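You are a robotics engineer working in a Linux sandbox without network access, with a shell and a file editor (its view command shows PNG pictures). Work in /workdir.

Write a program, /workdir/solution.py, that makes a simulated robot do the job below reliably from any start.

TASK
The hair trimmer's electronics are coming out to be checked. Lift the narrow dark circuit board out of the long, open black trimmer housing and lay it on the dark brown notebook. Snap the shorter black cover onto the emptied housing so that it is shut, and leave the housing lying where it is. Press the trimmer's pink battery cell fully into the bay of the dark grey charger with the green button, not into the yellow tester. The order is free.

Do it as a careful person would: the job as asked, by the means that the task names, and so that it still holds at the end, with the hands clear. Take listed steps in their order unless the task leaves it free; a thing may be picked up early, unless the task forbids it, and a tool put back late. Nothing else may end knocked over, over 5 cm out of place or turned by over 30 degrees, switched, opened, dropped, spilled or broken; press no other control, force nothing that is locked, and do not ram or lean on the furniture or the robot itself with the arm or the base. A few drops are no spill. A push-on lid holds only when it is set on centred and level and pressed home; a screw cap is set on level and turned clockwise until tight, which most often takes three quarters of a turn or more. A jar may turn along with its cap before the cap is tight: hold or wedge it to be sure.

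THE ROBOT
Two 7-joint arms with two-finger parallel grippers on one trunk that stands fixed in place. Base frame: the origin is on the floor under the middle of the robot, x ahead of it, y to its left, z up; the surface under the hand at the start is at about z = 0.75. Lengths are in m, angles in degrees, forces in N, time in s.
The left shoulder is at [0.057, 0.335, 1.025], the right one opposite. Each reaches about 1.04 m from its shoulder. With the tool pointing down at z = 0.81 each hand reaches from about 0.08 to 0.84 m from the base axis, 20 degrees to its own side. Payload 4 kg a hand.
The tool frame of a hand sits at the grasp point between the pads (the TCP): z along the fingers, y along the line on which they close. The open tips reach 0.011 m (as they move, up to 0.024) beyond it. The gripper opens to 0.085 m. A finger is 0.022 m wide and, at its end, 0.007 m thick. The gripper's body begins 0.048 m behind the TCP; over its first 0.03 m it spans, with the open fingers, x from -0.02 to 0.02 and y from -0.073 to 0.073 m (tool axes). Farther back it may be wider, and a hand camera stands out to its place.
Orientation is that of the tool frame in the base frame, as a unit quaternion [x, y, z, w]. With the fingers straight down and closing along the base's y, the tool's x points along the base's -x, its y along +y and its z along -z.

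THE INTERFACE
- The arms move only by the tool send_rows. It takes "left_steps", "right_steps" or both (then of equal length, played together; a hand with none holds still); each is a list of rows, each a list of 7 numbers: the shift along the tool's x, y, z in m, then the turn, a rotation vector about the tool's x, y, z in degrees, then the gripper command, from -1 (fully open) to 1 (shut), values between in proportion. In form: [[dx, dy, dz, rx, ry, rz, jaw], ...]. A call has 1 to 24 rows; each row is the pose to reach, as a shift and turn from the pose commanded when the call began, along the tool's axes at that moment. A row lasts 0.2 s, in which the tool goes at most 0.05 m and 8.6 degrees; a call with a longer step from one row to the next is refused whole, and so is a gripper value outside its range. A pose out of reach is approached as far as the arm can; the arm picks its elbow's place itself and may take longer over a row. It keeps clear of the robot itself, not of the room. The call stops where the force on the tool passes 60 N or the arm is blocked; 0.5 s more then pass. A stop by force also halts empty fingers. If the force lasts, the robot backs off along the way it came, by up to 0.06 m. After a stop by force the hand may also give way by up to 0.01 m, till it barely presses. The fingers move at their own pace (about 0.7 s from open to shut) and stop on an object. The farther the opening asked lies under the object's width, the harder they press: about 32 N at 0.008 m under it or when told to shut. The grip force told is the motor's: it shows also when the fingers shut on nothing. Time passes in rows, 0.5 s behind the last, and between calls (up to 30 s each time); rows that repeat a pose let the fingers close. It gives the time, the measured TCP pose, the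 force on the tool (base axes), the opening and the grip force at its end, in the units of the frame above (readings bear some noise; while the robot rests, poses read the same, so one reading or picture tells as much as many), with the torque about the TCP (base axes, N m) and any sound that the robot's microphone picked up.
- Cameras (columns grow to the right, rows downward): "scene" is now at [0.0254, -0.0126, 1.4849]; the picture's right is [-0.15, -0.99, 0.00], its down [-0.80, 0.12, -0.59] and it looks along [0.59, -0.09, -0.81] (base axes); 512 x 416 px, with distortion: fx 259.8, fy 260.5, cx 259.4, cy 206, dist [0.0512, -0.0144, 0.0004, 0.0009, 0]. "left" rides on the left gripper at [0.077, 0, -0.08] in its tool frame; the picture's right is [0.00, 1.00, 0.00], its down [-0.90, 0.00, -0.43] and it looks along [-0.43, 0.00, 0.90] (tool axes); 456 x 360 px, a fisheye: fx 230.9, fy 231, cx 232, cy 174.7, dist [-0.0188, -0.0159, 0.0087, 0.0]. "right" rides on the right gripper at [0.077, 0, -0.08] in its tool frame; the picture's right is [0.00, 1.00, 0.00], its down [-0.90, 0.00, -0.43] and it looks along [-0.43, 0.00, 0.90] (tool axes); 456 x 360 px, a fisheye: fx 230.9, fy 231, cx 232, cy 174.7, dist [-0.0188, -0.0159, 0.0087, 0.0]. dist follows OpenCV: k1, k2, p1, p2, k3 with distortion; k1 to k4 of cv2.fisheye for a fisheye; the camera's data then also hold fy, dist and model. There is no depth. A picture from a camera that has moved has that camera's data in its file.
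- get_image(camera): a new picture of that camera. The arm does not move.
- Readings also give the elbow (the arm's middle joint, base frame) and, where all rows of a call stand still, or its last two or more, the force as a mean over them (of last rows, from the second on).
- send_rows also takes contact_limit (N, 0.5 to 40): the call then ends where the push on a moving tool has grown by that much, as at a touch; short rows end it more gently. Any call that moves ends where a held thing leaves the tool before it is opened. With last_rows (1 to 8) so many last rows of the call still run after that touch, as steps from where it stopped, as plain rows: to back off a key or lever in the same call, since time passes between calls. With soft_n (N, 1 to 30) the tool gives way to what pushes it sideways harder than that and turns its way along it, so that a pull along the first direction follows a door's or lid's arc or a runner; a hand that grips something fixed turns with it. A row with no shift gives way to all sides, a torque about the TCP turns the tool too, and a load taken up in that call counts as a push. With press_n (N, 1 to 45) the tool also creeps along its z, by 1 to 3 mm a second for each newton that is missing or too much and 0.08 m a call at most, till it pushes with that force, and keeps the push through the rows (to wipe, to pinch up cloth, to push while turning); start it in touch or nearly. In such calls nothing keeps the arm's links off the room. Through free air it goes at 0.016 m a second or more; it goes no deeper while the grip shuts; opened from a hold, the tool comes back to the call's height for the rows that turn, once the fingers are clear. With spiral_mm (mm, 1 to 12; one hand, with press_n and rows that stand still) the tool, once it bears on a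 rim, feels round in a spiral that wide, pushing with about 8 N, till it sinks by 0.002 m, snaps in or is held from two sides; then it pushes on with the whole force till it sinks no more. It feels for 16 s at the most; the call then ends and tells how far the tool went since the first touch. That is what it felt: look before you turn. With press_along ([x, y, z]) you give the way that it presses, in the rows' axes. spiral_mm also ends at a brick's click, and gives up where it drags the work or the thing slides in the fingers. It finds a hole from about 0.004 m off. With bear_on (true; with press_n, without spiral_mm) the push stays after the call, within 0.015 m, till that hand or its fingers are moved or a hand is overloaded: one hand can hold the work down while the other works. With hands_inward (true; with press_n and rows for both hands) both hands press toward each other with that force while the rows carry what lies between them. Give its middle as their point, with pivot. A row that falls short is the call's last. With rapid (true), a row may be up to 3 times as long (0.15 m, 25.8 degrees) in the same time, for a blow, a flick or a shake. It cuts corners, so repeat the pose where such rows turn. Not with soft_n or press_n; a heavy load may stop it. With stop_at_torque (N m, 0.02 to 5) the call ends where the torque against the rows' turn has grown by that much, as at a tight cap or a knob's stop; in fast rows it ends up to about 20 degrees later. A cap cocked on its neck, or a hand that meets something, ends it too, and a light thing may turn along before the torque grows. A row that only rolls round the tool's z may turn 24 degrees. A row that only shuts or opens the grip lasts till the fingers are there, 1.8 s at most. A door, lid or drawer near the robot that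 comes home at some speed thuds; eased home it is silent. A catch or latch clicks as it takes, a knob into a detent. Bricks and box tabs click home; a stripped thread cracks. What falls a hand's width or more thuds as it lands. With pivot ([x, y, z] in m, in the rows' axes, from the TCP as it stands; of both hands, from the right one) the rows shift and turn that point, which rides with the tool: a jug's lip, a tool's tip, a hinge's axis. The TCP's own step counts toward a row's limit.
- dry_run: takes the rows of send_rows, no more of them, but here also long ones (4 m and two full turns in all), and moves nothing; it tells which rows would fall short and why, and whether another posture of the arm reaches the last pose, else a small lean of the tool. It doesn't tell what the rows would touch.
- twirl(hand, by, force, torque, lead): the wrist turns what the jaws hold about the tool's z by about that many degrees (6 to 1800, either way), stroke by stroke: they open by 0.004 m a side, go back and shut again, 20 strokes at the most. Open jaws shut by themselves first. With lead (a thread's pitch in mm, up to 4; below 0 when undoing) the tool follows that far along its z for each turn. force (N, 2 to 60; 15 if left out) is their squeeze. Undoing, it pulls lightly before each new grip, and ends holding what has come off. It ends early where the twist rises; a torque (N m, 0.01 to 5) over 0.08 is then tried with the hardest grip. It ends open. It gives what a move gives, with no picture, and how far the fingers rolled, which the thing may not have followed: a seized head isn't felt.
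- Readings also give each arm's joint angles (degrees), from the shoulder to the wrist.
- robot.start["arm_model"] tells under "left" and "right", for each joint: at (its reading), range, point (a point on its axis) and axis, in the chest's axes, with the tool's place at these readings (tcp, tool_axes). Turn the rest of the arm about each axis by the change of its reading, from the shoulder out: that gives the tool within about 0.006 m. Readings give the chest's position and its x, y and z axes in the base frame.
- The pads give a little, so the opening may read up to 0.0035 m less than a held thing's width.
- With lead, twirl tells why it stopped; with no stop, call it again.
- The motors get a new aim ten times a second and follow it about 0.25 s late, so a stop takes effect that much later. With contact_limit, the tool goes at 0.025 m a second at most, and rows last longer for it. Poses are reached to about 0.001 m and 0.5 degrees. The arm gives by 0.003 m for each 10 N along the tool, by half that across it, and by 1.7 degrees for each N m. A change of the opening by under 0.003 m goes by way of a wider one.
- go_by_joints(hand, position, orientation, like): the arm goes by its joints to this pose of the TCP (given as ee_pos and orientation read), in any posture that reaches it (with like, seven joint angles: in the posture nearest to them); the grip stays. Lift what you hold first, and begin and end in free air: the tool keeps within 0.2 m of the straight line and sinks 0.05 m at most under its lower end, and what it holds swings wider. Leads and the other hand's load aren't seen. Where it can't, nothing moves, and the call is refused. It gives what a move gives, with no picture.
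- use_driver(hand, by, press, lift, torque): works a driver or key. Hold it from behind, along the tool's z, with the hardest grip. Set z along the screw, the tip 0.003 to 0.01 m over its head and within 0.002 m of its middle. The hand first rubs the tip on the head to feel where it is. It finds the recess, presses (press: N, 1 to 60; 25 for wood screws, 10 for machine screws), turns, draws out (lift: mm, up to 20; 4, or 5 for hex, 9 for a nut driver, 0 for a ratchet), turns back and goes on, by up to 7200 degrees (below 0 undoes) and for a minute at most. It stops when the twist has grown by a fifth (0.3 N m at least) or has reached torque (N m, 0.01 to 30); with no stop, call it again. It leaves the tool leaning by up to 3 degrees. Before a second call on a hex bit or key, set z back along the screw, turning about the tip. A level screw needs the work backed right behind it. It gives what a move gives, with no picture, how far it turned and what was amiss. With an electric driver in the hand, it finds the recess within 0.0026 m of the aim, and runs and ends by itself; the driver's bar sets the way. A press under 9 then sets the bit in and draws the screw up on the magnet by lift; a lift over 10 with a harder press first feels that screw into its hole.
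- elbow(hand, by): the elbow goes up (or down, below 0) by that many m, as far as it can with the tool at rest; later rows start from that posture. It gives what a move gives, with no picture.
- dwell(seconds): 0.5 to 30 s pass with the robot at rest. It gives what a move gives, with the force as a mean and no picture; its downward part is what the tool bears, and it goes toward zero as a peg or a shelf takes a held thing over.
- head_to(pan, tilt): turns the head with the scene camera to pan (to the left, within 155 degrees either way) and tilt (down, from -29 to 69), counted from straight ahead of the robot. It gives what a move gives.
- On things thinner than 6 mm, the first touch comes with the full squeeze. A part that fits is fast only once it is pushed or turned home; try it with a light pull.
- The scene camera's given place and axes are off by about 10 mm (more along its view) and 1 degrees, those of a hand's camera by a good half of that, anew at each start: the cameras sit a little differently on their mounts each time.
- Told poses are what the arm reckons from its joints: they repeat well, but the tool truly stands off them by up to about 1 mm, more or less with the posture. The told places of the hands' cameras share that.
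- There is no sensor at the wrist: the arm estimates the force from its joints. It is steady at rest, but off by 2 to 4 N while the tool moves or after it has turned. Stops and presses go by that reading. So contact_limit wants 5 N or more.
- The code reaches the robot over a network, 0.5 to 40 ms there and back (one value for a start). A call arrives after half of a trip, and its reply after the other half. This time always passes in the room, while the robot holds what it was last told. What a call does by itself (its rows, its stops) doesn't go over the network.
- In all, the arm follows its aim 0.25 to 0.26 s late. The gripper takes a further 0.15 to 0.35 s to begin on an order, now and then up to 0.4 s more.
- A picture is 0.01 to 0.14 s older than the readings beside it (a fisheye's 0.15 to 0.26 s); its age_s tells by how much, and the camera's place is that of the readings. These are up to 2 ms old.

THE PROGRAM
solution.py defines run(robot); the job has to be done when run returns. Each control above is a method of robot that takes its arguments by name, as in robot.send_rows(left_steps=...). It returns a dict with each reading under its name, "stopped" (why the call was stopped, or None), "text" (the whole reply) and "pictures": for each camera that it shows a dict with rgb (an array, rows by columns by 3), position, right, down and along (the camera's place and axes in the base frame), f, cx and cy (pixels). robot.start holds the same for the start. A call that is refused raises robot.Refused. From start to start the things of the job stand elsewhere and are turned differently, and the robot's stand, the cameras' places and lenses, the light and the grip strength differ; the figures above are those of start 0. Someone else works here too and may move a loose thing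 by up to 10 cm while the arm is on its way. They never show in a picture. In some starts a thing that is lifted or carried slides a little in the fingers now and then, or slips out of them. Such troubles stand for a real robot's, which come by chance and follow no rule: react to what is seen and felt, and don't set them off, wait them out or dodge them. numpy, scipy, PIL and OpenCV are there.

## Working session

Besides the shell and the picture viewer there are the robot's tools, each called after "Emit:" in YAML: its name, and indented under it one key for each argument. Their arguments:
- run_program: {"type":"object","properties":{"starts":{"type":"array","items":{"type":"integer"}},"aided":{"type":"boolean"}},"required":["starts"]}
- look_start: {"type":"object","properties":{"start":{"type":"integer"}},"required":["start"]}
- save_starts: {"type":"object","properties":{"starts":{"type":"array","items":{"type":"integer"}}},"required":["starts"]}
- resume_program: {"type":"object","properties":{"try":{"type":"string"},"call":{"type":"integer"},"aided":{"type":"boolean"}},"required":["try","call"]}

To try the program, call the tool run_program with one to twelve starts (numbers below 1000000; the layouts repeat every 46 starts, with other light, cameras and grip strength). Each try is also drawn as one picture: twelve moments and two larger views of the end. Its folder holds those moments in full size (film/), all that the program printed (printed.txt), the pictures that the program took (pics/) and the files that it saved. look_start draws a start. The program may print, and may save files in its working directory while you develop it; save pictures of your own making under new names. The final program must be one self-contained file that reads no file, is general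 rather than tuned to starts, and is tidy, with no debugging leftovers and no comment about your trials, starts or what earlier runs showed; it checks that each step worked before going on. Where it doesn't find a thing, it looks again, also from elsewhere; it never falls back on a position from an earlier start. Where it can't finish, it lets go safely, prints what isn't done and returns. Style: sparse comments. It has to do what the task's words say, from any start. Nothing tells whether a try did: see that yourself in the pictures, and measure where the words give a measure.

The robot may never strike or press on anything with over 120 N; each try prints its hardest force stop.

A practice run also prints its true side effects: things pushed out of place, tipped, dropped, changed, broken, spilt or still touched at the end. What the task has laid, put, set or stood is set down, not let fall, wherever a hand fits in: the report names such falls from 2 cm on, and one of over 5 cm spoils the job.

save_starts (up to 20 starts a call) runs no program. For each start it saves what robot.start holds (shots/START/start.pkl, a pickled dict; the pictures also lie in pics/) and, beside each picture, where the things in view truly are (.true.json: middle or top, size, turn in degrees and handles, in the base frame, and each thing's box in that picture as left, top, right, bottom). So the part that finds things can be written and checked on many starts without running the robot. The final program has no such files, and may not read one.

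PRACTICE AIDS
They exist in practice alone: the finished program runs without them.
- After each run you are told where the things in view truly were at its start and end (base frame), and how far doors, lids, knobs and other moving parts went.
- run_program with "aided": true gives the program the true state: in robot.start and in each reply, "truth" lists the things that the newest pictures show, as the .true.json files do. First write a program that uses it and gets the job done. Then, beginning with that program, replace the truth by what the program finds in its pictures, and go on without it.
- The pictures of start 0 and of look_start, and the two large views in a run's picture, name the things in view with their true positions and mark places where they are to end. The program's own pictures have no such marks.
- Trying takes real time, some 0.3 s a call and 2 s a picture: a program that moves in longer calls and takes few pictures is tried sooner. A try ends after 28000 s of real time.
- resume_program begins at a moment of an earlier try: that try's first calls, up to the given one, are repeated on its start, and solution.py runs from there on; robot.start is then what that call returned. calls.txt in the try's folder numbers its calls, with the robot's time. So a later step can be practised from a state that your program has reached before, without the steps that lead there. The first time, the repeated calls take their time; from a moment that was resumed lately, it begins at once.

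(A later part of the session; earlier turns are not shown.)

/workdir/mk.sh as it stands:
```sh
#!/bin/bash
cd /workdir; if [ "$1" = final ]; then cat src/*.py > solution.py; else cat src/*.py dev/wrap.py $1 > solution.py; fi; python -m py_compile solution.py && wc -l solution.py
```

```bash
cd /workdir && cat src/a_geom.py src/b_vision.py src/c_fit.py
```

```text
"""Board onto the notebook, cover onto the housing, cell into the charger."""
import cv2
import numpy as np
from scipy.spatial.transform import Rotation

MM = 0.001
TABLE = 0.75
X, Y, Z = np.eye(3)


class Trouble(Exception):
    """A step did not work out; it may be tried again."""


class OutOfReach(Trouble):
    """The arm does not get to a pose."""


# ---------------------------------------------------------------- geometry

def turn(vector):
    return Rotation.from_rotvec(vector).as_matrix()


def about(axis, degrees):
    return turn(np.radians(degrees) * axis)


def turn_of(matrix):
    return Rotation.from_matrix(matrix).as_rotvec()


def unit(v):
    return v / (np.linalg.norm(v, axis=-1, keepdims=True) + 1e-12)


def wrap(degrees):
    return (degrees + 180) % 360 - 180


class Pose:
    def __init__(self, p, R=np.eye(3)):
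        self.p, self.R = np.array(p, float), np.array(R, float)

    def __matmul__(self, other):
        return Pose(self(other.p), self.R @ other.R)

    def __call__(self, points):
        return np.asarray(points) @ self.R.T + self.p

    def inverse(self):
        return Pose(-self.p @ self.R, self.R.T)

    def shifted(self, by):
        return Pose(self.p + by, self.R)

    def gap(self, other):
        """Distance (m) and angle (degrees) to another pose."""
        return np.linalg.norm(self.p - other.p), np.degrees(np.linalg.norm(turn_of(self.R.T @ other.R)))

    @property
    def yaw(self):
        R = self.R
        if R[2, 2] < 0:
            R = R * [-1, 1, -1]
        return np.degrees(np.arctan2(R[1, 0] - R[0, 1], R[0, 0] + R[1, 1]))

    @property
    def tilt(self):
        return np.degrees(np.arccos(min(1, abs(self.R[2, 2]))))


def local(x=0, y=0, z=0, yaw=0, pitch=0, roll=0):
    """A pose given in mm and degrees."""
    return Pose(np.array([x, y, z]) * MM, about(Z, yaw) @ about(Y, pitch) @ about(X, roll))


FINGERS_DOWN = Pose([0, 0, 0], np.diag([-1, 1, -1]))


def tip_reach(width):
    """How far the finger tips stand beyond the TCP at this opening."""
    sine = 0.643 - (0.085 - width) / 0.114
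    return 0.011 + 0.057 * (np.sqrt(1 - sine ** 2) - 0.766)


# ---------------------------------------------------------------- pictures

class Mount:
    """How a hand camera really sits, against what the robot tells."""

    def __init__(self):
        self.offset = Pose([0, 0, 0])
        self.known = False


def layers_of(rgb):
    red, green, blue = rgb.transpose(2, 0, 1)
    grey = 0.3 * red + 0.5 * green + 0.2 * blue
    return {"dark": -grey, "light": grey, "pink": np.maximum((red + blue) / 2 - green, -15),
            "green": green - (red + blue) / 2, "warm": red - blue}


class View:
    def __init__(self, picture, mount, tool, opening):
        self.rgb = picture["rgb"].astype(np.float32)
        self.layers = layers_of(self.rgb)
        self.mount, self.tool, self.opening = mount, tool, opening
        u, _, vt = np.linalg.svd(np.array([picture["right"], picture["down"], picture["along"]], float).T)
        self.told = Pose(picture["position"], u @ vt)
        self.focal = np.array([picture["f"], picture.get("fy", picture["f"])])
        self.centre = np.array([picture["cx"], picture["cy"]])
        self.lens = np.append(np.asarray(picture["dist"])[3::-1], 1)
        self.clear = self.clear_of_fingers()
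        self.brightness = np.percentile(self.layers["light"][self.clear > 0], 75) + 1

    @property
    def camera(self):
        return self.told @ self.mount.offset

    def pixels(self, seen):
        radius = np.hypot(seen[..., 0], seen[..., 1]) + 1e-12
        angle = np.arctan2(radius, seen[..., 2])
        scale = angle * np.polyval(self.lens, np.minimum(angle, 1.3) ** 2) / radius
        return seen[..., :2] * scale[..., None] * self.focal + self.centre

    def project(self, points):
        return self.pixels(self.camera.inverse()(points))

    def clear_of_fingers(self):
        mask = np.zeros(self.rgb.shape[:2], np.uint8)
        cv2.circle(mask, tuple(int(c) for c in self.centre), int(self.focal[0]), 1, -1)
        mask[:3] = mask[-25:] = mask[:, :3] = mask[:, -3:] = 0
        inner, tip = self.opening / 2 / MM, tip_reach(self.opening) / MM
        pad = [(11.5, inner, tip), (11.5, inner + 8, tip), (7.5, inner + 15, tip - 8),
               (11.5, inner, tip - 38), (7.5, inner + 15, tip - 38)]
        links = [(20, inner + 3, tip - 40), (20, inner + 16, tip - 38), (14, inner + 34, tip - 46),
                 (20, 10, -58), (14, 65, -58)]
        for part in (pad, links):
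            for side in (1, -1):
                corners = np.array([(s * x, side * y, z) for x, y, z in part for s in (1, -1)]) * MM
                outline = cv2.convexHull(self.project(self.tool(corners)).astype(np.int32))
                cv2.fillConvexPoly(mask, outline, 0)
        size = 5 if self.mount.known else 31
        return cv2.erode(mask, np.ones((size, size), np.uint8)).astype(np.float32)

    def hide(self, corners):
        outline = cv2.convexHull(self.project(corners).astype(np.int32))
        cv2.fillConvexPoly(self.clear, outline, 0)
        cv2.polylines(self.clear, [outline], True, 0, 7)

    def sample(self, image, pixels):
        pixels = pixels.astype(np.float32)
        return cv2.remap(image, pixels[..., 0], pixels[..., 1], cv2.INTER_LINEAR)

    def patch(self, pose, xs, ys):
        """Colours, and whether they are in sight, on a grid (mm) in the xy plane of pose."""
        grid = np.stack([*np.meshgrid(xs, ys), np.zeros((len(ys), len(xs)))], -1) * MM
        pixels = self.project(pose(grid))
        return self.sample(self.rgb, pixels), self.sample(self.clear, pixels) > 0.99


# ---------------------------------------------------------------- outlines of the things (mm)

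class Edge:
    """Points of an outline, with the thing to their left; layer is what is high on the thing's side."""

    def __init__(self, points, layer="dark", shown=None, outward=None):
        points = np.asarray(points, float)
        self.points, self.layer, self.shown = points * MM, layer, shown
        self.along = unit(np.gradient(points, axis=0))
        self.outward = np.cross(self.along, Z) if outward is None else np.broadcast_to(outward, points.shape)

    def visible(self, eye):
        # A wall's upper edge stands against the ground when seen from behind, its lower edge from the front.
        facing = np.sum(unit(eye - self.points) * self.outward, axis=1)
        return {None: facing < 2, "upper": facing < 0.03, "lower": facing > 0.12}[self.shown]


def line(start, end, step=2.0, **options):
    count = max(3, int(np.linalg.norm(np.subtract(end, start)) / step) + 1)
    return Edge(np.linspace(start, end, count), **options)


def circle(x, y, z, radius, count=20, gap=0.3, **options):
    a = np.linspace(gap, 2 * np.pi - gap, count)
    return Edge(np.c_[x + radius * np.cos(a), y + radius * np.sin(a), np.full(count, z)], **options)


def rectangle(x0, x1, y0, y1, z, corner=1.0, **options):
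    points = np.array([(x0, y0, z), (x1, y0, z), (x1, y1, z), (x0, y1, z)], float)
    return [line(a + corner * unit(b - a), b - corner * unit(b - a), **options)
            for a, b in zip(points, np.roll(points, -1, axis=0))]


def flank(x0, x1, half_width, z, **options):
    """One of a thing's long sides: the right one if x0 < x1."""
    x = np.linspace(x0, x1, int(abs(x1 - x0) / 2.5))
    return Edge(np.c_[x, np.sign(x0 - x1) * np.polyval(half_width, x), np.full(len(x), z)], **options)


def red_wire(start, end):
    aside = 1.05 * np.cross(unit(np.subtract(end, start)), Z)
    return [line(start + aside, end + aside, 1.5, layer="pink"), line(end - aside, start - aside, 1.5, layer="pink")]


def cell_outline(eye):
    facing, edges = np.arctan2(eye[2], eye[1]), []
    for side in (1, -1):
        a = facing + side * np.arccos(min(1, 7 * MM / np.hypot(eye[1], eye[2])))
        out = np.array([0, np.cos(a), np.sin(a)])
        edges.append(line(6.8 * out - 19 * X, 6.8 * out + 19 * X, layer="pink", outward=out))
        # The sleeve ends at the outline, or at the metal where the end face is in sight.
        a, radius = facing + np.linspace(-1, 1, 10), 5.4 if side * eye[0] > 22 * MM else 6.6
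        edges.append(Edge(np.c_[np.full(10, side * 21.15), radius * np.cos(a), radius * np.sin(a)], "pink",
                          outward=side * X))
    return edges


HOUSING_WIDTH, COVER_WIDTH = (-4e-5, -0.0255, 16.13), (2.4e-5, -0.0193, 15.5)
HOUSING_OUTLINE = [flank(-63, -19, HOUSING_WIDTH, 14, shown="upper"), flank(24, 63, HOUSING_WIDTH, 14, shown="upper"),
                   flank(63, -63, HOUSING_WIDTH, 14, shown="upper"),
                   line((66, -12, 14), (66, 12, 14), shown="upper"),
                   line((-66, 11, 6.2), (-66, -11, 6.2), shown="upper"),
                   *rectangle(-66, 66, -13.8, 13.8, 0.5, 4, shown="lower")]
COVER_OUTLINE = [flank(-42, 41, COVER_WIDTH, 7.85, shown="upper"), flank(41, -42, COVER_WIDTH, 7.85, shown="upper"),
                 line((44, -10, 10.7), (44, 10, 10.7), shown="upper"),
                 circle(-28.65, 1.43, 12.5, 4.83, gap=0.9, layer="light")]
COVER_REST = [line((-43.6, 11, 11.2), (-43.6, -11, 11.2), shown="upper"),
              *rectangle(-43.4, 43.4, -14.3, 14.3, -1.3, 4, shown="lower")]
CHARGER_OUTLINE = [*rectangle(-9.86, 33.89, -21, -3.3, 0), circle(-30.05, -12.2, 1.47, 6, layer="green"),
                   *rectangle(-51.45, 51.45, -37.44, 37.44, -2.07, 9, shown="upper")]
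NOTEBOOK_OUTLINE = [*rectangle(-52.5, 52.5, -74, 74, 11, 4, shown="upper"),
                    *rectangle(-52.5, 52.5, -74, 74, 0, 4, shown="lower")]
BOARD_OUTLINE = [*rectangle(-9.4, 9.9, -12.4, -7.7, 3.8, layer="light"),
                 *rectangle(26, 33.2, -11.6, -4.4, 4, layer="light"),
                 circle(-29.7, -4.6, 1.3, 1.6, 6, layer="warm"), circle(-29.7, -9.8, 1.3, 1.6, 6, layer="warm"),
                 *red_wire((-37, -3.15, 4), (-32, -4.4, 3)), *red_wire((27, 1.4, 9.2), (32, 0.2, 9.2)),
                 *red_wire((35.5, 3, 13.1), (38.8, 8, 13.1))]
BOARD_BACK = rectangle(-35.4, 35.4, -11.6, 11.6, 0)


# ---------------------------------------------------------------- fitting outlines to pictures

def trace(view, pose, model, reach):
    """Looks for each edge of the model within reach (pixels) of where the pose puts it."""
    eye = pose.inverse()(view.camera.p)
    steps = np.arange(-reach - 3, reach + 6.01, 0.5)
    found = [np.zeros((0, 10))]
    for number, edge in enumerate(model(eye) if callable(model) else model):
        at = view.project(pose(edge.points))
        keep = edge.visible(eye) & (view.sample(view.clear, at[None])[0] > 0.99)
        if not keep.any():
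            continue
        points, at = edge.points[keep], at[keep]
        along = unit(view.project(pose(points + 1e-4 * edge.along[keep])) - at)
        normal = along[:, ::-1] * [1, -1]
        outward = view.project(pose(points + 1e-4 * edge.outward[keep])) - at
        normal *= np.sign(np.sum(normal * outward, axis=1))[:, None]
        probes = at[:, None] + steps[:, None] * normal[:, None]
        profile = sum(view.sample(view.layers[edge.layer], probes + s * along[:, None]) for s in (-1, 0, 1)) / 3
        profile = cv2.GaussianBlur(profile, (7, 1), 1.0)
        fall = np.roll(profile, 1, 1) - np.roll(profile, -1, 1)
        peak = (fall >= np.roll(fall, 1, 1)) & (fall > np.roll(fall, -1, 1)) & (np.abs(steps) <= reach)
        score = fall * peak * np.exp(-0.5 * (steps / reach) ** 2)
        if edge.layer == "dark":
            score /= 20 - profile
        rows, best = np.arange(len(points)), np.clip(score.argmax(axis=1), 5, len(steps) - 12)
        a, b, c = (fall[rows, best + k] for k in (-1, 0, 1))
        offset = steps[best] + np.clip(0.25 * (a - c) / np.minimum(a - 2 * b + c, -1e-6), -0.5, 0.5)
        sharp = (b > 3) & (score.max(axis=1) > 0)
        # Edges on the ground blur into the shadow.
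        weight = sharp * np.clip((b - 2) / 6, 0, 1) * (0.1 if edge.shown == "lower" else 1)
        leeway = sharp * (2.0 if edge.shown == "lower" else 0.9)
        if edge.layer == "dark":
            # A gleaming rim makes a double step, whose darker half lies inside the true outline.
            inner, near, far = (profile[rows, best + k] for k in (-5, 5, 11))
            weight *= 0.15 + 0.85 * np.exp(-((near - far) / (0.25 * np.abs(inner - near) + 3)) ** 2)
        found.append(np.c_[points, at + offset[:, None] * normal, normal, weight, leeway, np.full(len(b), number)])
    return np.vstack(found)


class Fit:
    """Pose of a thing from one or more views.

    spread: how far the pose may leave the guess, in mm and degrees along and about the axes of frame.
    """

    def __init__(self, views, model, guess, spread, frame=None, reaches=(8, 5, 3, 2)):
        self.views, self.model, self.guess = views, model, guess
        self.frame = np.eye(3) if frame is None else frame
        self.spread = np.r_[np.array(spread[:3]) * MM, np.radians(spread[3:])] + 1e-7
        self.pose, self.swell = guess, 0.0
        self.shifts = np.zeros((len(views), 3))
        self.refine(reaches)

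    def refine(self, reaches, calibrate=False):
        for reach in reaches:
            self.traces = [trace(view, self.pose.shifted(shift), self.model, reach)
                           for view, shift in zip(self.views, self.shifts)]
            self.solve([max(0.35, reach * k) for k in (0.5, 0.3, 0.2, 0.15)], calibrate)

    def solve(self, scales, calibrate=False):
        # Unknowns: the pose, the camera's mount, a swelling of all outlines, and a small shift of each view.
        count, mount = len(self.views), self.views[0].mount
        loose = np.r_[[0.008] * 3, [0.02] * 3] if calibrate else np.full(6, 1e-8)
        spread = np.r_[self.spread, loose, 0.15, np.full(3 * count, 0.5 * MM if count > 1 else 1e-8)]
        for scale in scales:
            now = np.r_[(self.pose.p - self.guess.p) @ self.frame, turn_of(self.pose.R @ self.guess.R.T) @ self.frame,
                        mount.offset.p * calibrate, turn_of(mount.offset.R) * calibrate, self.swell,
                        self.shifts.ravel()]
            normal, gradient = np.eye(len(now)), now / spread
            self.misses = []
            for i, (view, found) in enumerate(zip(self.views, self.traces)):
                camera, arms = view.camera, found[:, :3] @ self.pose.R.T
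                seen = camera.inverse()(arms + self.pose.p + self.shifts[i])
                at = view.pixels(seen)
                miss = np.sum((at - found[:, 3:5]) * found[:, 5:7], axis=1) + self.swell
                slope = np.stack([np.sum((view.pixels(seen + 1e-6 * axis) - at) * found[:, 5:7], axis=1) * 1e6
                                  for axis in np.eye(3)], axis=1)
                push = slope @ camera.R.T
                rows = np.zeros((len(found), len(now)))
                rows[:, :13] = np.c_[push @ self.frame, np.cross(arms, push) @ self.frame, -slope @ mount.offset.R.T,
                                     np.cross(slope, seen) @ mount.offset.R.T, np.ones(len(found))]
                rows[:, 13 + 3 * i:16 + 3 * i] = push
                rows *= spread
                weight = found[:, 7] / (1 + (miss / scale) ** 2) ** 2 / scale ** 2
                normal += rows.T @ (rows * weight[:, None])
                gradient = gradient + rows.T @ (weight * miss)
                self.misses.append(miss)
            step = -np.linalg.solve(normal, gradient) * spread
            self.pose = Pose(self.pose.p + self.frame @ step[:3], turn(self.frame @ step[3:6]) @ self.pose.R)
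            if calibrate:
                mount.offset = Pose(mount.offset.p + step[6:9], turn(step[9:12]) @ mount.offset.R)
            self.swell += step[12]
            self.shifts += step[13:].reshape(-1, 3)

    @property
    def matches(self):
        """For each view, how much of the edges in sight was found in its place."""
        shares = []
        for found, miss in zip(self.traces, self.misses):
            edge = found[:, 9].astype(int)
            weight = np.bincount(edge)[edge] ** -0.5
            shares.append(np.sum(weight * (np.abs(miss) < found[:, 8])) / max(weight.sum(), 9))
        return np.array(shares)

    @property
    def match(self):
        return self.matches.mean()
```

```bash
cd /workdir && cat src/d_things.py src/e_hand.py; cat dev/wrap.py; cat dev/rep.sh
```

```text
class Thing:
    """What a thing looks like and where it was last seen.

    rest: its pose on the table; box: half length, half width, bottom and top (mm); slack: how much higher (mm),
    more rolled and more pitched (degrees) it may lie; sight: how far above and before it the camera goes (m);
    grain: mm a pixel in the search; carry: how high (mm) above the table it is carried; play: how far it may shift
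    and turn in the fingers, in the tool's axes.
    """

    def __init__(self, name, outline, colour, rest, box, slack, sight, grain=2.0, carry=0, play=None,
                 held_outline=None):
        self.name, self.outline, self.held_outline = name, outline, held_outline or outline
        self.rest, self.box, self.slack, self.sight = rest, box, slack, sight
        self.colour, self.grain, self.carry, self.play = colour, grain, carry, play
        self.corners = np.array([(a * box[0], b * box[1], z) for a in (1, -1) for b in (1, -1) for z in box[2:]]) * MM
        self.pose, self.views = None, []

    def fit(self, views, guess, reaches=(8, 5, 3, 2), slack=None):
        slack = slack or self.slack
        if not views[0].mount.known:
            slack, reaches = (15, *slack[1:]), reaches and (11, *reaches)
        return Fit(views, self.outline, guess, [15, 15, *slack, 12], about(Z, guess.yaw), reaches)

    def settle(self, views, reaches=(8, 5, 3, 2)):
        """Takes the pose that agrees with all these views."""
        fit = self.fit(views, self.pose, reaches)
        if self.carry and fit.matches.min() < 0.7 and len(self.views) == 1 and len(views) > 1:
            # A single view leaves open whether it lies on something.
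            ray = self.views[0].camera.p - self.pose.p
            raised = [self.fit(views, self.pose.shifted(ray * height * MM / ray[2]), reaches, (6, 12, 12))
                      for height in range(0, 37, 6)]
            fit = max([fit, *raised], key=lambda other: other.match + 0.08 * (other is fit))
        if fit.matches.min() < 0.45:
            raise Trouble(f"the {self.name} does not look the same from all sides")
        self.pose, self.views = fit.pose, views

    def still_there(self, view, within=0.002):
        fit = self.fit([view], self.pose, slack=(0.5, 0.15, 0.15))
        shift, angle = fit.pose.gap(self.pose)
        if fit.match < 0.5 or shift > within or angle > 1000 * within:
            return False
        if fit.pose.gap(self.pose)[0] < 0.002:
            self.settle(self.views[-5:] + [view], (3, 2))
        return True

    def candidates(self, view, count=4):
        """Poses at which the slopes of a view from above agree best with the outline."""
        edges = self.outline(Z) if callable(self.outline) else [e for e in self.outline if e.shown != "lower"]
        height = TABLE + self.rest.p[2] + 0.75 * np.mean([edge.points[:, 2].mean() for edge in edges])
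        eye, axis = view.camera.p, unit(view.camera.R[:, 2] - Z)
        plane, steps = Pose(eye + axis * (height - eye[2]) / axis[2]), np.arange(-170, 171) * self.grain
        rgb, clear = view.patch(plane, steps, steps)
        clear, layers, slopes = cv2.erode(clear.astype(np.float32), np.ones((3, 3))), layers_of(rgb), {}
        for name in {edge.layer for edge in edges}:
            slope = np.array(np.gradient(cv2.GaussianBlur(layers[name], (0, 0), 1.5))[::-1])
            slopes[name] = slope * clear / (np.hypot(*slope) + 4)
        half = int(np.linalg.norm(self.corners, axis=1).max() / MM / self.grain) + 3
        yaws, scores = range(0, 360, 9), []
        for yaw in yaws:
            kernels = {name: np.zeros((2, 2 * half + 1, 2 * half + 1), np.float32) for name in slopes}
            R = about(Z, yaw) @ self.rest.R
            for edge in edges:
                column, row, _ = np.round(edge.points @ R.T / MM / self.grain).astype(int).T + half
                for kernel, inward in zip(kernels[edge.layer], -R @ edge.outward.T):
                    np.add.at(kernel, (row, column), inward / np.sqrt(len(row)))
            scores.append(sum(cv2.filter2D(slope, -1, kernel, borderType=cv2.BORDER_CONSTANT)
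                              for name in slopes for slope, kernel in zip(slopes[name], kernels[name])))
        best, which, poses = np.max(scores, axis=0), np.argmax(scores, axis=0), []
        for _ in range(count):
            row, column = np.unravel_index(best.argmax(), best.shape)
            cv2.circle(best, (int(column), int(row)), half // 2, -1, -1)
            spot = Pose([*plane(np.array([steps[column], steps[row], 0]) * MM)[:2], TABLE])
            poses += [spot @ local(yaw=yaws[which[row, column]] + flip) @ self.rest for flip in (0, 180)]
        return poses

    def likeness(self, fit):
        """The fit's match, lowered where the colours are wrong or the thing is not in plain sight on the bench."""
        view, grid = fit.views[0], np.linspace(-1, 1, 11)
        middle, (length, width) = fit.pose @ local(z=np.mean(self.box[2:])), self.box[:2]
        seen = view.patch(middle, grid * length, grid * width)[1]
        inside = view.patch(middle, 0.7 * grid * length, 0.6 * grid * width)[0].reshape(-1, 3) / view.brightness
        around, in_sight = view.patch(middle, grid * (length + 70), grid * (width + 70))
        lowest = -0.012 if view.mount.known else -0.035
        if seen.mean() < 0.7 or not lowest < fit.pose.p[2] - TABLE - self.rest.p[2] < 0.045:
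            return 0.0
        bare = np.percentile(np.append(around[in_sight].mean(axis=1), 0), 75) / view.brightness
        return fit.match * np.clip(self.colour(inside), 0, 1) * np.clip(bare / 0.7, 0, 1)

    def sightings(self, view):
        """Likeness and pose of what may be this thing in a view, the best first."""
        fits = [self.fit([view], pose) for pose in self.candidates(view) + [self.pose] if pose]
        return sorted(((self.likeness(fit), fit.pose) for fit in fits), key=lambda pair: -pair[0])


def dark(colours):
    return (0.9 - np.percentile(colours.mean(axis=1), 20)) / 0.3


def plain(colours):
    grey = colours.mean(axis=1)
    return min((0.5 - np.median(grey)) / 0.15, (0.07 - grey.std()) / 0.03)


def brown(colours):
    red, green, _ = np.median(colours, axis=0)
    return min(dark(colours), (red / (green + 0.01) - 0.9) / 0.2)


def pink(colours):
    red, green, blue = np.median(colours, axis=0)
    return min((red / (green + 0.01) - 1) / 0.3, (blue - green) / (abs(red - green) + 0.01) / 0.42)


# ---------------------------------------------------------------- the arms

class Hand:
    OPEN = 0.085
    CAMERA = np.array([0.077, 0, -0.08])
    POSTURE = [0, 10, 0, 100, 0, 70, 130]

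    def __init__(self, robot, name):
        self.robot, self.name = robot, name
        self.side = 1 if name == "left" else -1
        self.shoulder = np.array([0.057, 0.335 * self.side])
        self.mount, self.opening, self.heard = Mount(), self.OPEN, ""
        self.load = self.grip = self.held_width = self.source = None
        self.read(robot.start)
        self.aim = self.pose

    def read(self, reply):
        name = self.name
        self.pose = Pose(reply[name + "_ee_pos"], Rotation.from_quat(reply[name + "_orientation"]).as_matrix())
        self.force, self.width = np.array(reply[name + "_force"]), reply[name + "_grip_width"]
        self.joints, self.stopped = np.array(reply[name + "_joint angles"]), reply.get("stopped")
        self.heard += "".join(row for row in reply["text"].splitlines() if "heard" in row)

    def bearing(self, point):
        return np.degrees(np.arctan2(point[1] - self.shoulder[1], point[0] - self.shoulder[0]))

    def roll(self, pose):
        """About where the wrist's last joint stands at this pose; it ends at 175 degrees either way."""
        return wrap(160 - self.side * (pose.yaw - self.bearing(pose.p)))

    def yaw_for(self, point, roll):
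        return self.bearing(point) + self.side * (160 - roll)

    def reaches(self, point):
        return np.linalg.norm(point[:2] - self.shoulder) < 0.72 and point[0] > 0.08

    def send(self, path, touching=False, **options):
        steps = [self.aim.inverse() @ pose for pose in path]
        jaw = float(np.clip(1 - 2 * self.opening / self.OPEN, -1, 1))
        rows = [[*step.p.tolist(), *np.degrees(turn_of(step.R)).tolist(), jaw] for step in steps]
        self.read(self.robot.send_rows(**{self.name + "_steps": rows}, **options))
        self.aim = path[-1]
        shift, angle = self.aim.gap(self.pose)
        if self.stopped or not touching:
            # In free air the readings tell where the arm really aims.
            share = 1.0 if self.stopped or shift > 0.002 or angle > 1 else 0.35
            error = self.aim.inverse() @ self.pose
            self.aim = self.aim @ Pose(share * error.p, turn(share * turn_of(error.R)))
        if self.load and (self.width < self.held_width - 0.0032 or "left the tool" in (self.stopped or "")):
            thing, self.load = self.load, None
            thing.pose = Pose([*self.pose(self.grip.p)[:2], TABLE]) @ thing.rest
            raise Trouble(f"the {thing.name} slipped out of the fingers")

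    def move(self, goal, step=0.035, touching=False, **options):
        """Goes in a straight line, turning the way round that the wrist allows."""
        start = self.aim
        swing = wrap(self.bearing(goal.p) - self.bearing(start.p))
        spin = wrap(goal.yaw - start.yaw)
        if abs(spin) > 25:
            wanted = swing - self.side * (self.roll(goal) - self.joints[6])
            spin += 360 * round((wanted - spin) / 360)
        lean = turn_of((about(Z, spin) @ start.R).T @ goal.R)
        count = int(max(start.gap(goal)[0] / step, (abs(spin) + np.degrees(np.linalg.norm(lean))) / 7)) + 1
        path = [Pose(start.p + t * (goal.p - start.p), about(Z, t * spin) @ start.R @ turn(t * lean))
                for t in np.arange(1, count + 1) / count] + [goal]
        for first in range(0, count, 20):
            last = first + 20 >= count
            self.send(path[first:] if last else path[first:first + 20], touching or not last, **options)
            if self.stopped:
                return False
        return True

    def go(self, goal, step=0.035):
        for _ in range(3):
            self.move(goal, step)
            shift, angle = self.pose.gap(goal)
            if shift < 0.002 and angle < 1.2:
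                return
        raise OutOfReach(f"the {self.name} hand does not get there")

    def travel(self, goal):
        """Up, across and down; what is held stays low."""
        here, level, step = self.aim, TABLE + 0.125, 0.035
        if self.load:
            hanging = -(Pose([0, 0, 0], goal.R) @ self.grip)(self.load.corners)[:, 2].min()
            level, step = TABLE + self.load.carry * MM + hanging, 0.02
        distance = np.linalg.norm((goal.p - here.p)[:2])
        if distance > 0.1:
            level = max(level, here.p[2], goal.p[2])
        if distance > 0.015 or here.gap(goal)[1] > 10:
            if here.p[2] < level - 0.002:
                self.move(Pose([*here.p[:2], level], here.R), step)
            if goal.p[2] < level - 0.002:
                self.go(Pose([*goal.p[:2], level], goal.R), step)
        self.go(goal, step)

    def set_opening(self, opening, touching=False):
        self.opening = opening
        self.send([self.aim] * 3, touching)

    def press(self, goal, force, start=5, early=3):
        """Pushes along the fingers in short steps; tells how far (mm) the tool stays short of the goal."""
        free = self.force
        self.move(goal @ local(z=-start), 0.004, touching=True)
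        for depth in np.arange(1.5 - start, 0.55 * force + 12, 1.5):
            self.move(goal @ local(z=depth), touching=True)
            push, short = (free - self.force) @ goal.R[:, 2], -goal.inverse()(self.pose.p)[2] / MM
            if push > (8 if short > early else 18 if "snap" in self.heard else force) or short < -8:
                break
        self.move(self.aim @ local(z=min(0, 1 - depth - short)), 0.004, touching=True)
        return short

    def withdraw(self, by=30):
        self.go(self.pose @ local(z=-by), 0.01)

    def release(self, opening):
        thing, self.load = self.load, None
        thing.pose, thing.views = self.pose @ self.grip, []
        self.set_opening(opening, touching=True)
        self.withdraw()

    def lay_down(self, goal):
        """Lowers what is held until it touches, and lets go."""
        for limit in (6, 8):
            if not self.move(goal.shifted(-0.025 * Z), 0.003, contact_limit=limit):
                if self.pose.p[2] - goal.p[2] < 0.006:
                    break
        self.release(self.held_width + 0.012)

    def put_back(self):
        """Lays what is held where it was taken from or, failing that, right below."""
        if not self.load:
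            return
        place = self.source
        try:
            self.travel(place.shifted(0.017 * Z))
        except OutOfReach:
            place = Pose([*self.aim.p[:2], place.p[2]], self.aim.R)
        self.lay_down(place)

    def look(self, point, yaw, height, before=0.0, pitch=0.0):
        """A view with the camera at a height above a point, and so far before it."""
        yaw = self.yaw_for(point, np.clip(self.roll(Pose(point, about(Z, yaw))), -150, 150))
        R = about(Z, yaw) @ FINGERS_DOWN.R @ about(Y, pitch)
        if not self.load and self.pose.p[2] > TABLE + 0.06:
            self.opening = self.OPEN
        self.travel(Pose(point + height * Z - before * about(Z, yaw)[:, 0] - R @ self.CAMERA, R))
        if not self.load and self.width < self.OPEN - 0.003:
            self.set_opening(self.OPEN)
        return self.view()

    def view(self):
        self.send([self.aim], touching=True)
        view = View(self.robot.get_image(camera=self.name)["pictures"][self.name], self.mount, self.pose, self.width)
        if self.load:
            if self.load.play:
                self.measure_grip(view)
            view.hide((self.pose @ self.grip)(self.load.corners))
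        return view

    def measure_grip(self, view):
        """Follows a thing that has slid or turned between the pads."""
        def fit(slide, reaches):
            guess = self.pose @ local(x=slide) @ self.grip
            return Fit([view], self.load.held_outline, guess, self.load.play, self.pose.R, reaches)

        best = fit(0, (3, 2, 2))
        if best.match < 0.8:
            others = [fit(slide, (6, 4, 3, 2)) for slide in range(-20, 21, 4)]
            best = max([best, *others], key=lambda other: other.match + 0.05 * (other is best))
        if best.match > 0.5:
            self.grip = self.pose.inverse() @ best.pose

    def park(self):
        point = np.array([0.36, 0.38 * self.side, TABLE + 0.3])
        self.travel(Pose(point, about(Z, self.yaw_for(point, 125)) @ FINGERS_DOWN.R))

    def unwind(self):
        """Leaves a mirrored posture, in which a joint would run out on the way across the bench."""
        if np.abs(self.joints - self.POSTURE)[:6].max() < 110:
            return
        self.park()
        try:
            self.read(self.robot.go_by_joints(hand=self.name, position=self.pose.p.tolist(), like=self.POSTURE,
                                              orientation=Rotation.from_matrix(self.pose.R).as_quat().tolist()))
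        except self.robot.Refused:
            return
        self.aim = self.pose




# ---- dev logging
import pickle, time as _time
LOG = []
def _ps(P): return f"({P.p[0]*1000:.1f} {P.p[1]*1000:.1f} {P.p[2]*1000:.1f}) y{P.yaw:.1f} t{P.tilt:.1f}"
def _rel(P): return f"({P.p[0]*1000:.1f} {P.p[1]*1000:.1f} {P.p[2]*1000:.1f}) r{np.degrees(turn_of(P.R)).round(1).tolist()}"
STATE = dict(calls=0, t=0)
def _hook(cls, name, after):
    f = getattr(cls, name)
    def g(self, *a, **k):
        try: r = f(self, *a, **k)
        except Trouble as e:
            if name != 'view': print(f"[{STATE['calls']} v{len(LOG)-1}] {name} FAILED {e}")
            raise
        m = after(self, r, *a, **k)
        if m: print(f"[{STATE['calls']} v{len(LOG)-1}] {m}")
        return r
    setattr(cls, name, g)
def _read(self, r, reply):
    STATE['calls'] += 1; STATE['t'] = reply.get('time')
    j = STATE.get('j'+self.name, np.array([self.joints] * 2)); STATE['j'+self.name] = np.array([np.minimum(j[0], self.joints), np.maximum(j[1], self.joints)])
    odd = [l for l in reply['text'].splitlines() if 'heard' in l or 'reach' in l or 'itself' in l]
    if reply.get('stopped') or odd: return f"   {self.name} stopped={reply.get('stopped')} {[o[:150] for o in odd]} at {_ps(self.pose)} j {self.joints.round().tolist()}"
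_hook(Hand, 'read', _read)
def _view(self, v):
    STATE['calls'] += 1
    LOG.append(dict(hand=self.name, tool=(v.tool.p, v.tool.R), width=v.opening, off=(self.mount.offset.p, self.mount.offset.R), known=self.mount.known, load=self.load.name if self.load else None))
    if self.load: return f"   grip {self.load.name} {_rel(Pose(self.grip.p, FINGERS_DOWN.R @ self.grip.R))} m{STATE.get('gm', 0):.2f} w{self.width}"
_hook(Hand, 'view', _view)
_hook(Job, 'confirm', lambda s, r, h, t, g, *a: g and f"confirm {t.name} {r} from {_ps(g)} -> {_ps(t.pose) if r else ''} {STATE.get('like')}")
def _sight(s, r, v): STATE['like'] = [round(float(l), 2) for l, p in r[:3]]
_hook(Thing, 'sightings', _sight)
def _fit(s, r, *a, **k): STATE['fit'] = r; STATE['fits'] = STATE.get('fits', [])[-12:] + [r]
_hook(Thing, 'fit', _fit)
def _settled(s, r, *a):
    f = [f for f in STATE['fits'] if f.pose is s.pose][-1]
    return f"   settle {s.name} {_ps(s.pose)} m{f.matches.round(2).tolist()} sh{np.abs(f.shifts).max()*1000:.2f}"
_hook(Thing, 'settle', _settled)
_hook(Thing, 'still_there', lambda s, r, *a: None if r else f"still_there {s.name} NO {_ps(STATE['fit'].pose)} m{STATE['fit'].match:.2f}")
_hook(Fit, 'refine', lambda s, r, *a, **k: STATE.update(cal=s) if k.get('calibrate') else None)
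_hook(Job, 'calibrate', lambda s, r, h: f"calibrate {h.name} {_rel(h.mount.offset)} housing {_ps(s.housing.pose)} m{STATE['cal'].matches.round(2).tolist()} sh{np.abs(STATE['cal'].shifts).max()*1000:.2f} sw{STATE['cal'].swell:.2f}")
_hook(Job, 'pick', lambda s, r, h, t, *a: f"pick {t.name} w{h.width} j {h.joints.round().tolist()}")
_hook(Hand, 'press', lambda s, r, *a, **k: f"press short {r:.1f} heard '{s.heard}' {STATE.pop('trace', '')}")
_hook(Hand, 'unwind', lambda s, r: f"unwind {s.name} {s.joints.tolist()}")
_hook(Hand, 'park', lambda s, r: f"   park {s.name} range {STATE.get('j'+s.name).round().tolist()}")
_hook(Hand, 'lay_down', lambda s, r, g: f"lay_down goal {_ps(g)}")
def _send(s, r, path, touching=False, **k):
    if touching and len(path) == 2: STATE['trace'] = STATE.get('trace', '') + f" {s.pose.p[2]*1000:.1f}:{s.force[2]:.0f}"
_hook(Hand, 'send', _send)
_mg = Hand.measure_grip
def _mg2(self, view):
    _mg(self, view); STATE['gm'] = Fit([view], self.load.held_outline, self.pose @ self.grip, [1e-3] * 6, None, (2,)).match
Hand.measure_grip = _mg2
_mf = misfit
def misfit(thing, seat):
    r = _mf(thing, seat)
    if r[0] < 15: print(f"   misfit {thing.name} {r[0]:.1f} {r[1]:.1f} {_rel(seat.inverse() @ thing.pose)}")
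    return r
import builtins
_OUT = open('log.txt', 'w')
def print(*a):
    _OUT.write(' '.join(map(str, a)) + '\n'); _OUT.flush()
    if not str(a[0]).startswith(('[', '   ')): builtins.print(*a)
_run = run
def run(robot):
    try: _run(robot)
    finally: pickle.dump(LOG, open('log.pkl', 'wb'))
#!/bin/bash
# usage: rep.sh RUN  -> short digest
for d in /workdir/runs/$1_*; do echo "== $d"; grep -E "FAILED|Setback|Trying|Not done|misfit|press short|stopped=stopped in|out of reach| NO |False|heard: [^s]" $d/log.txt | grep -v "changed by as much" | sed -E "s/heard '.*'.*//; s/; the commanded pose[^[]*//" | cut -c1-${2:-150} | head -${3:-24}; done
```

```bash
cd /workdir && ./mk.sh
```

```text
1071 solution.py
```

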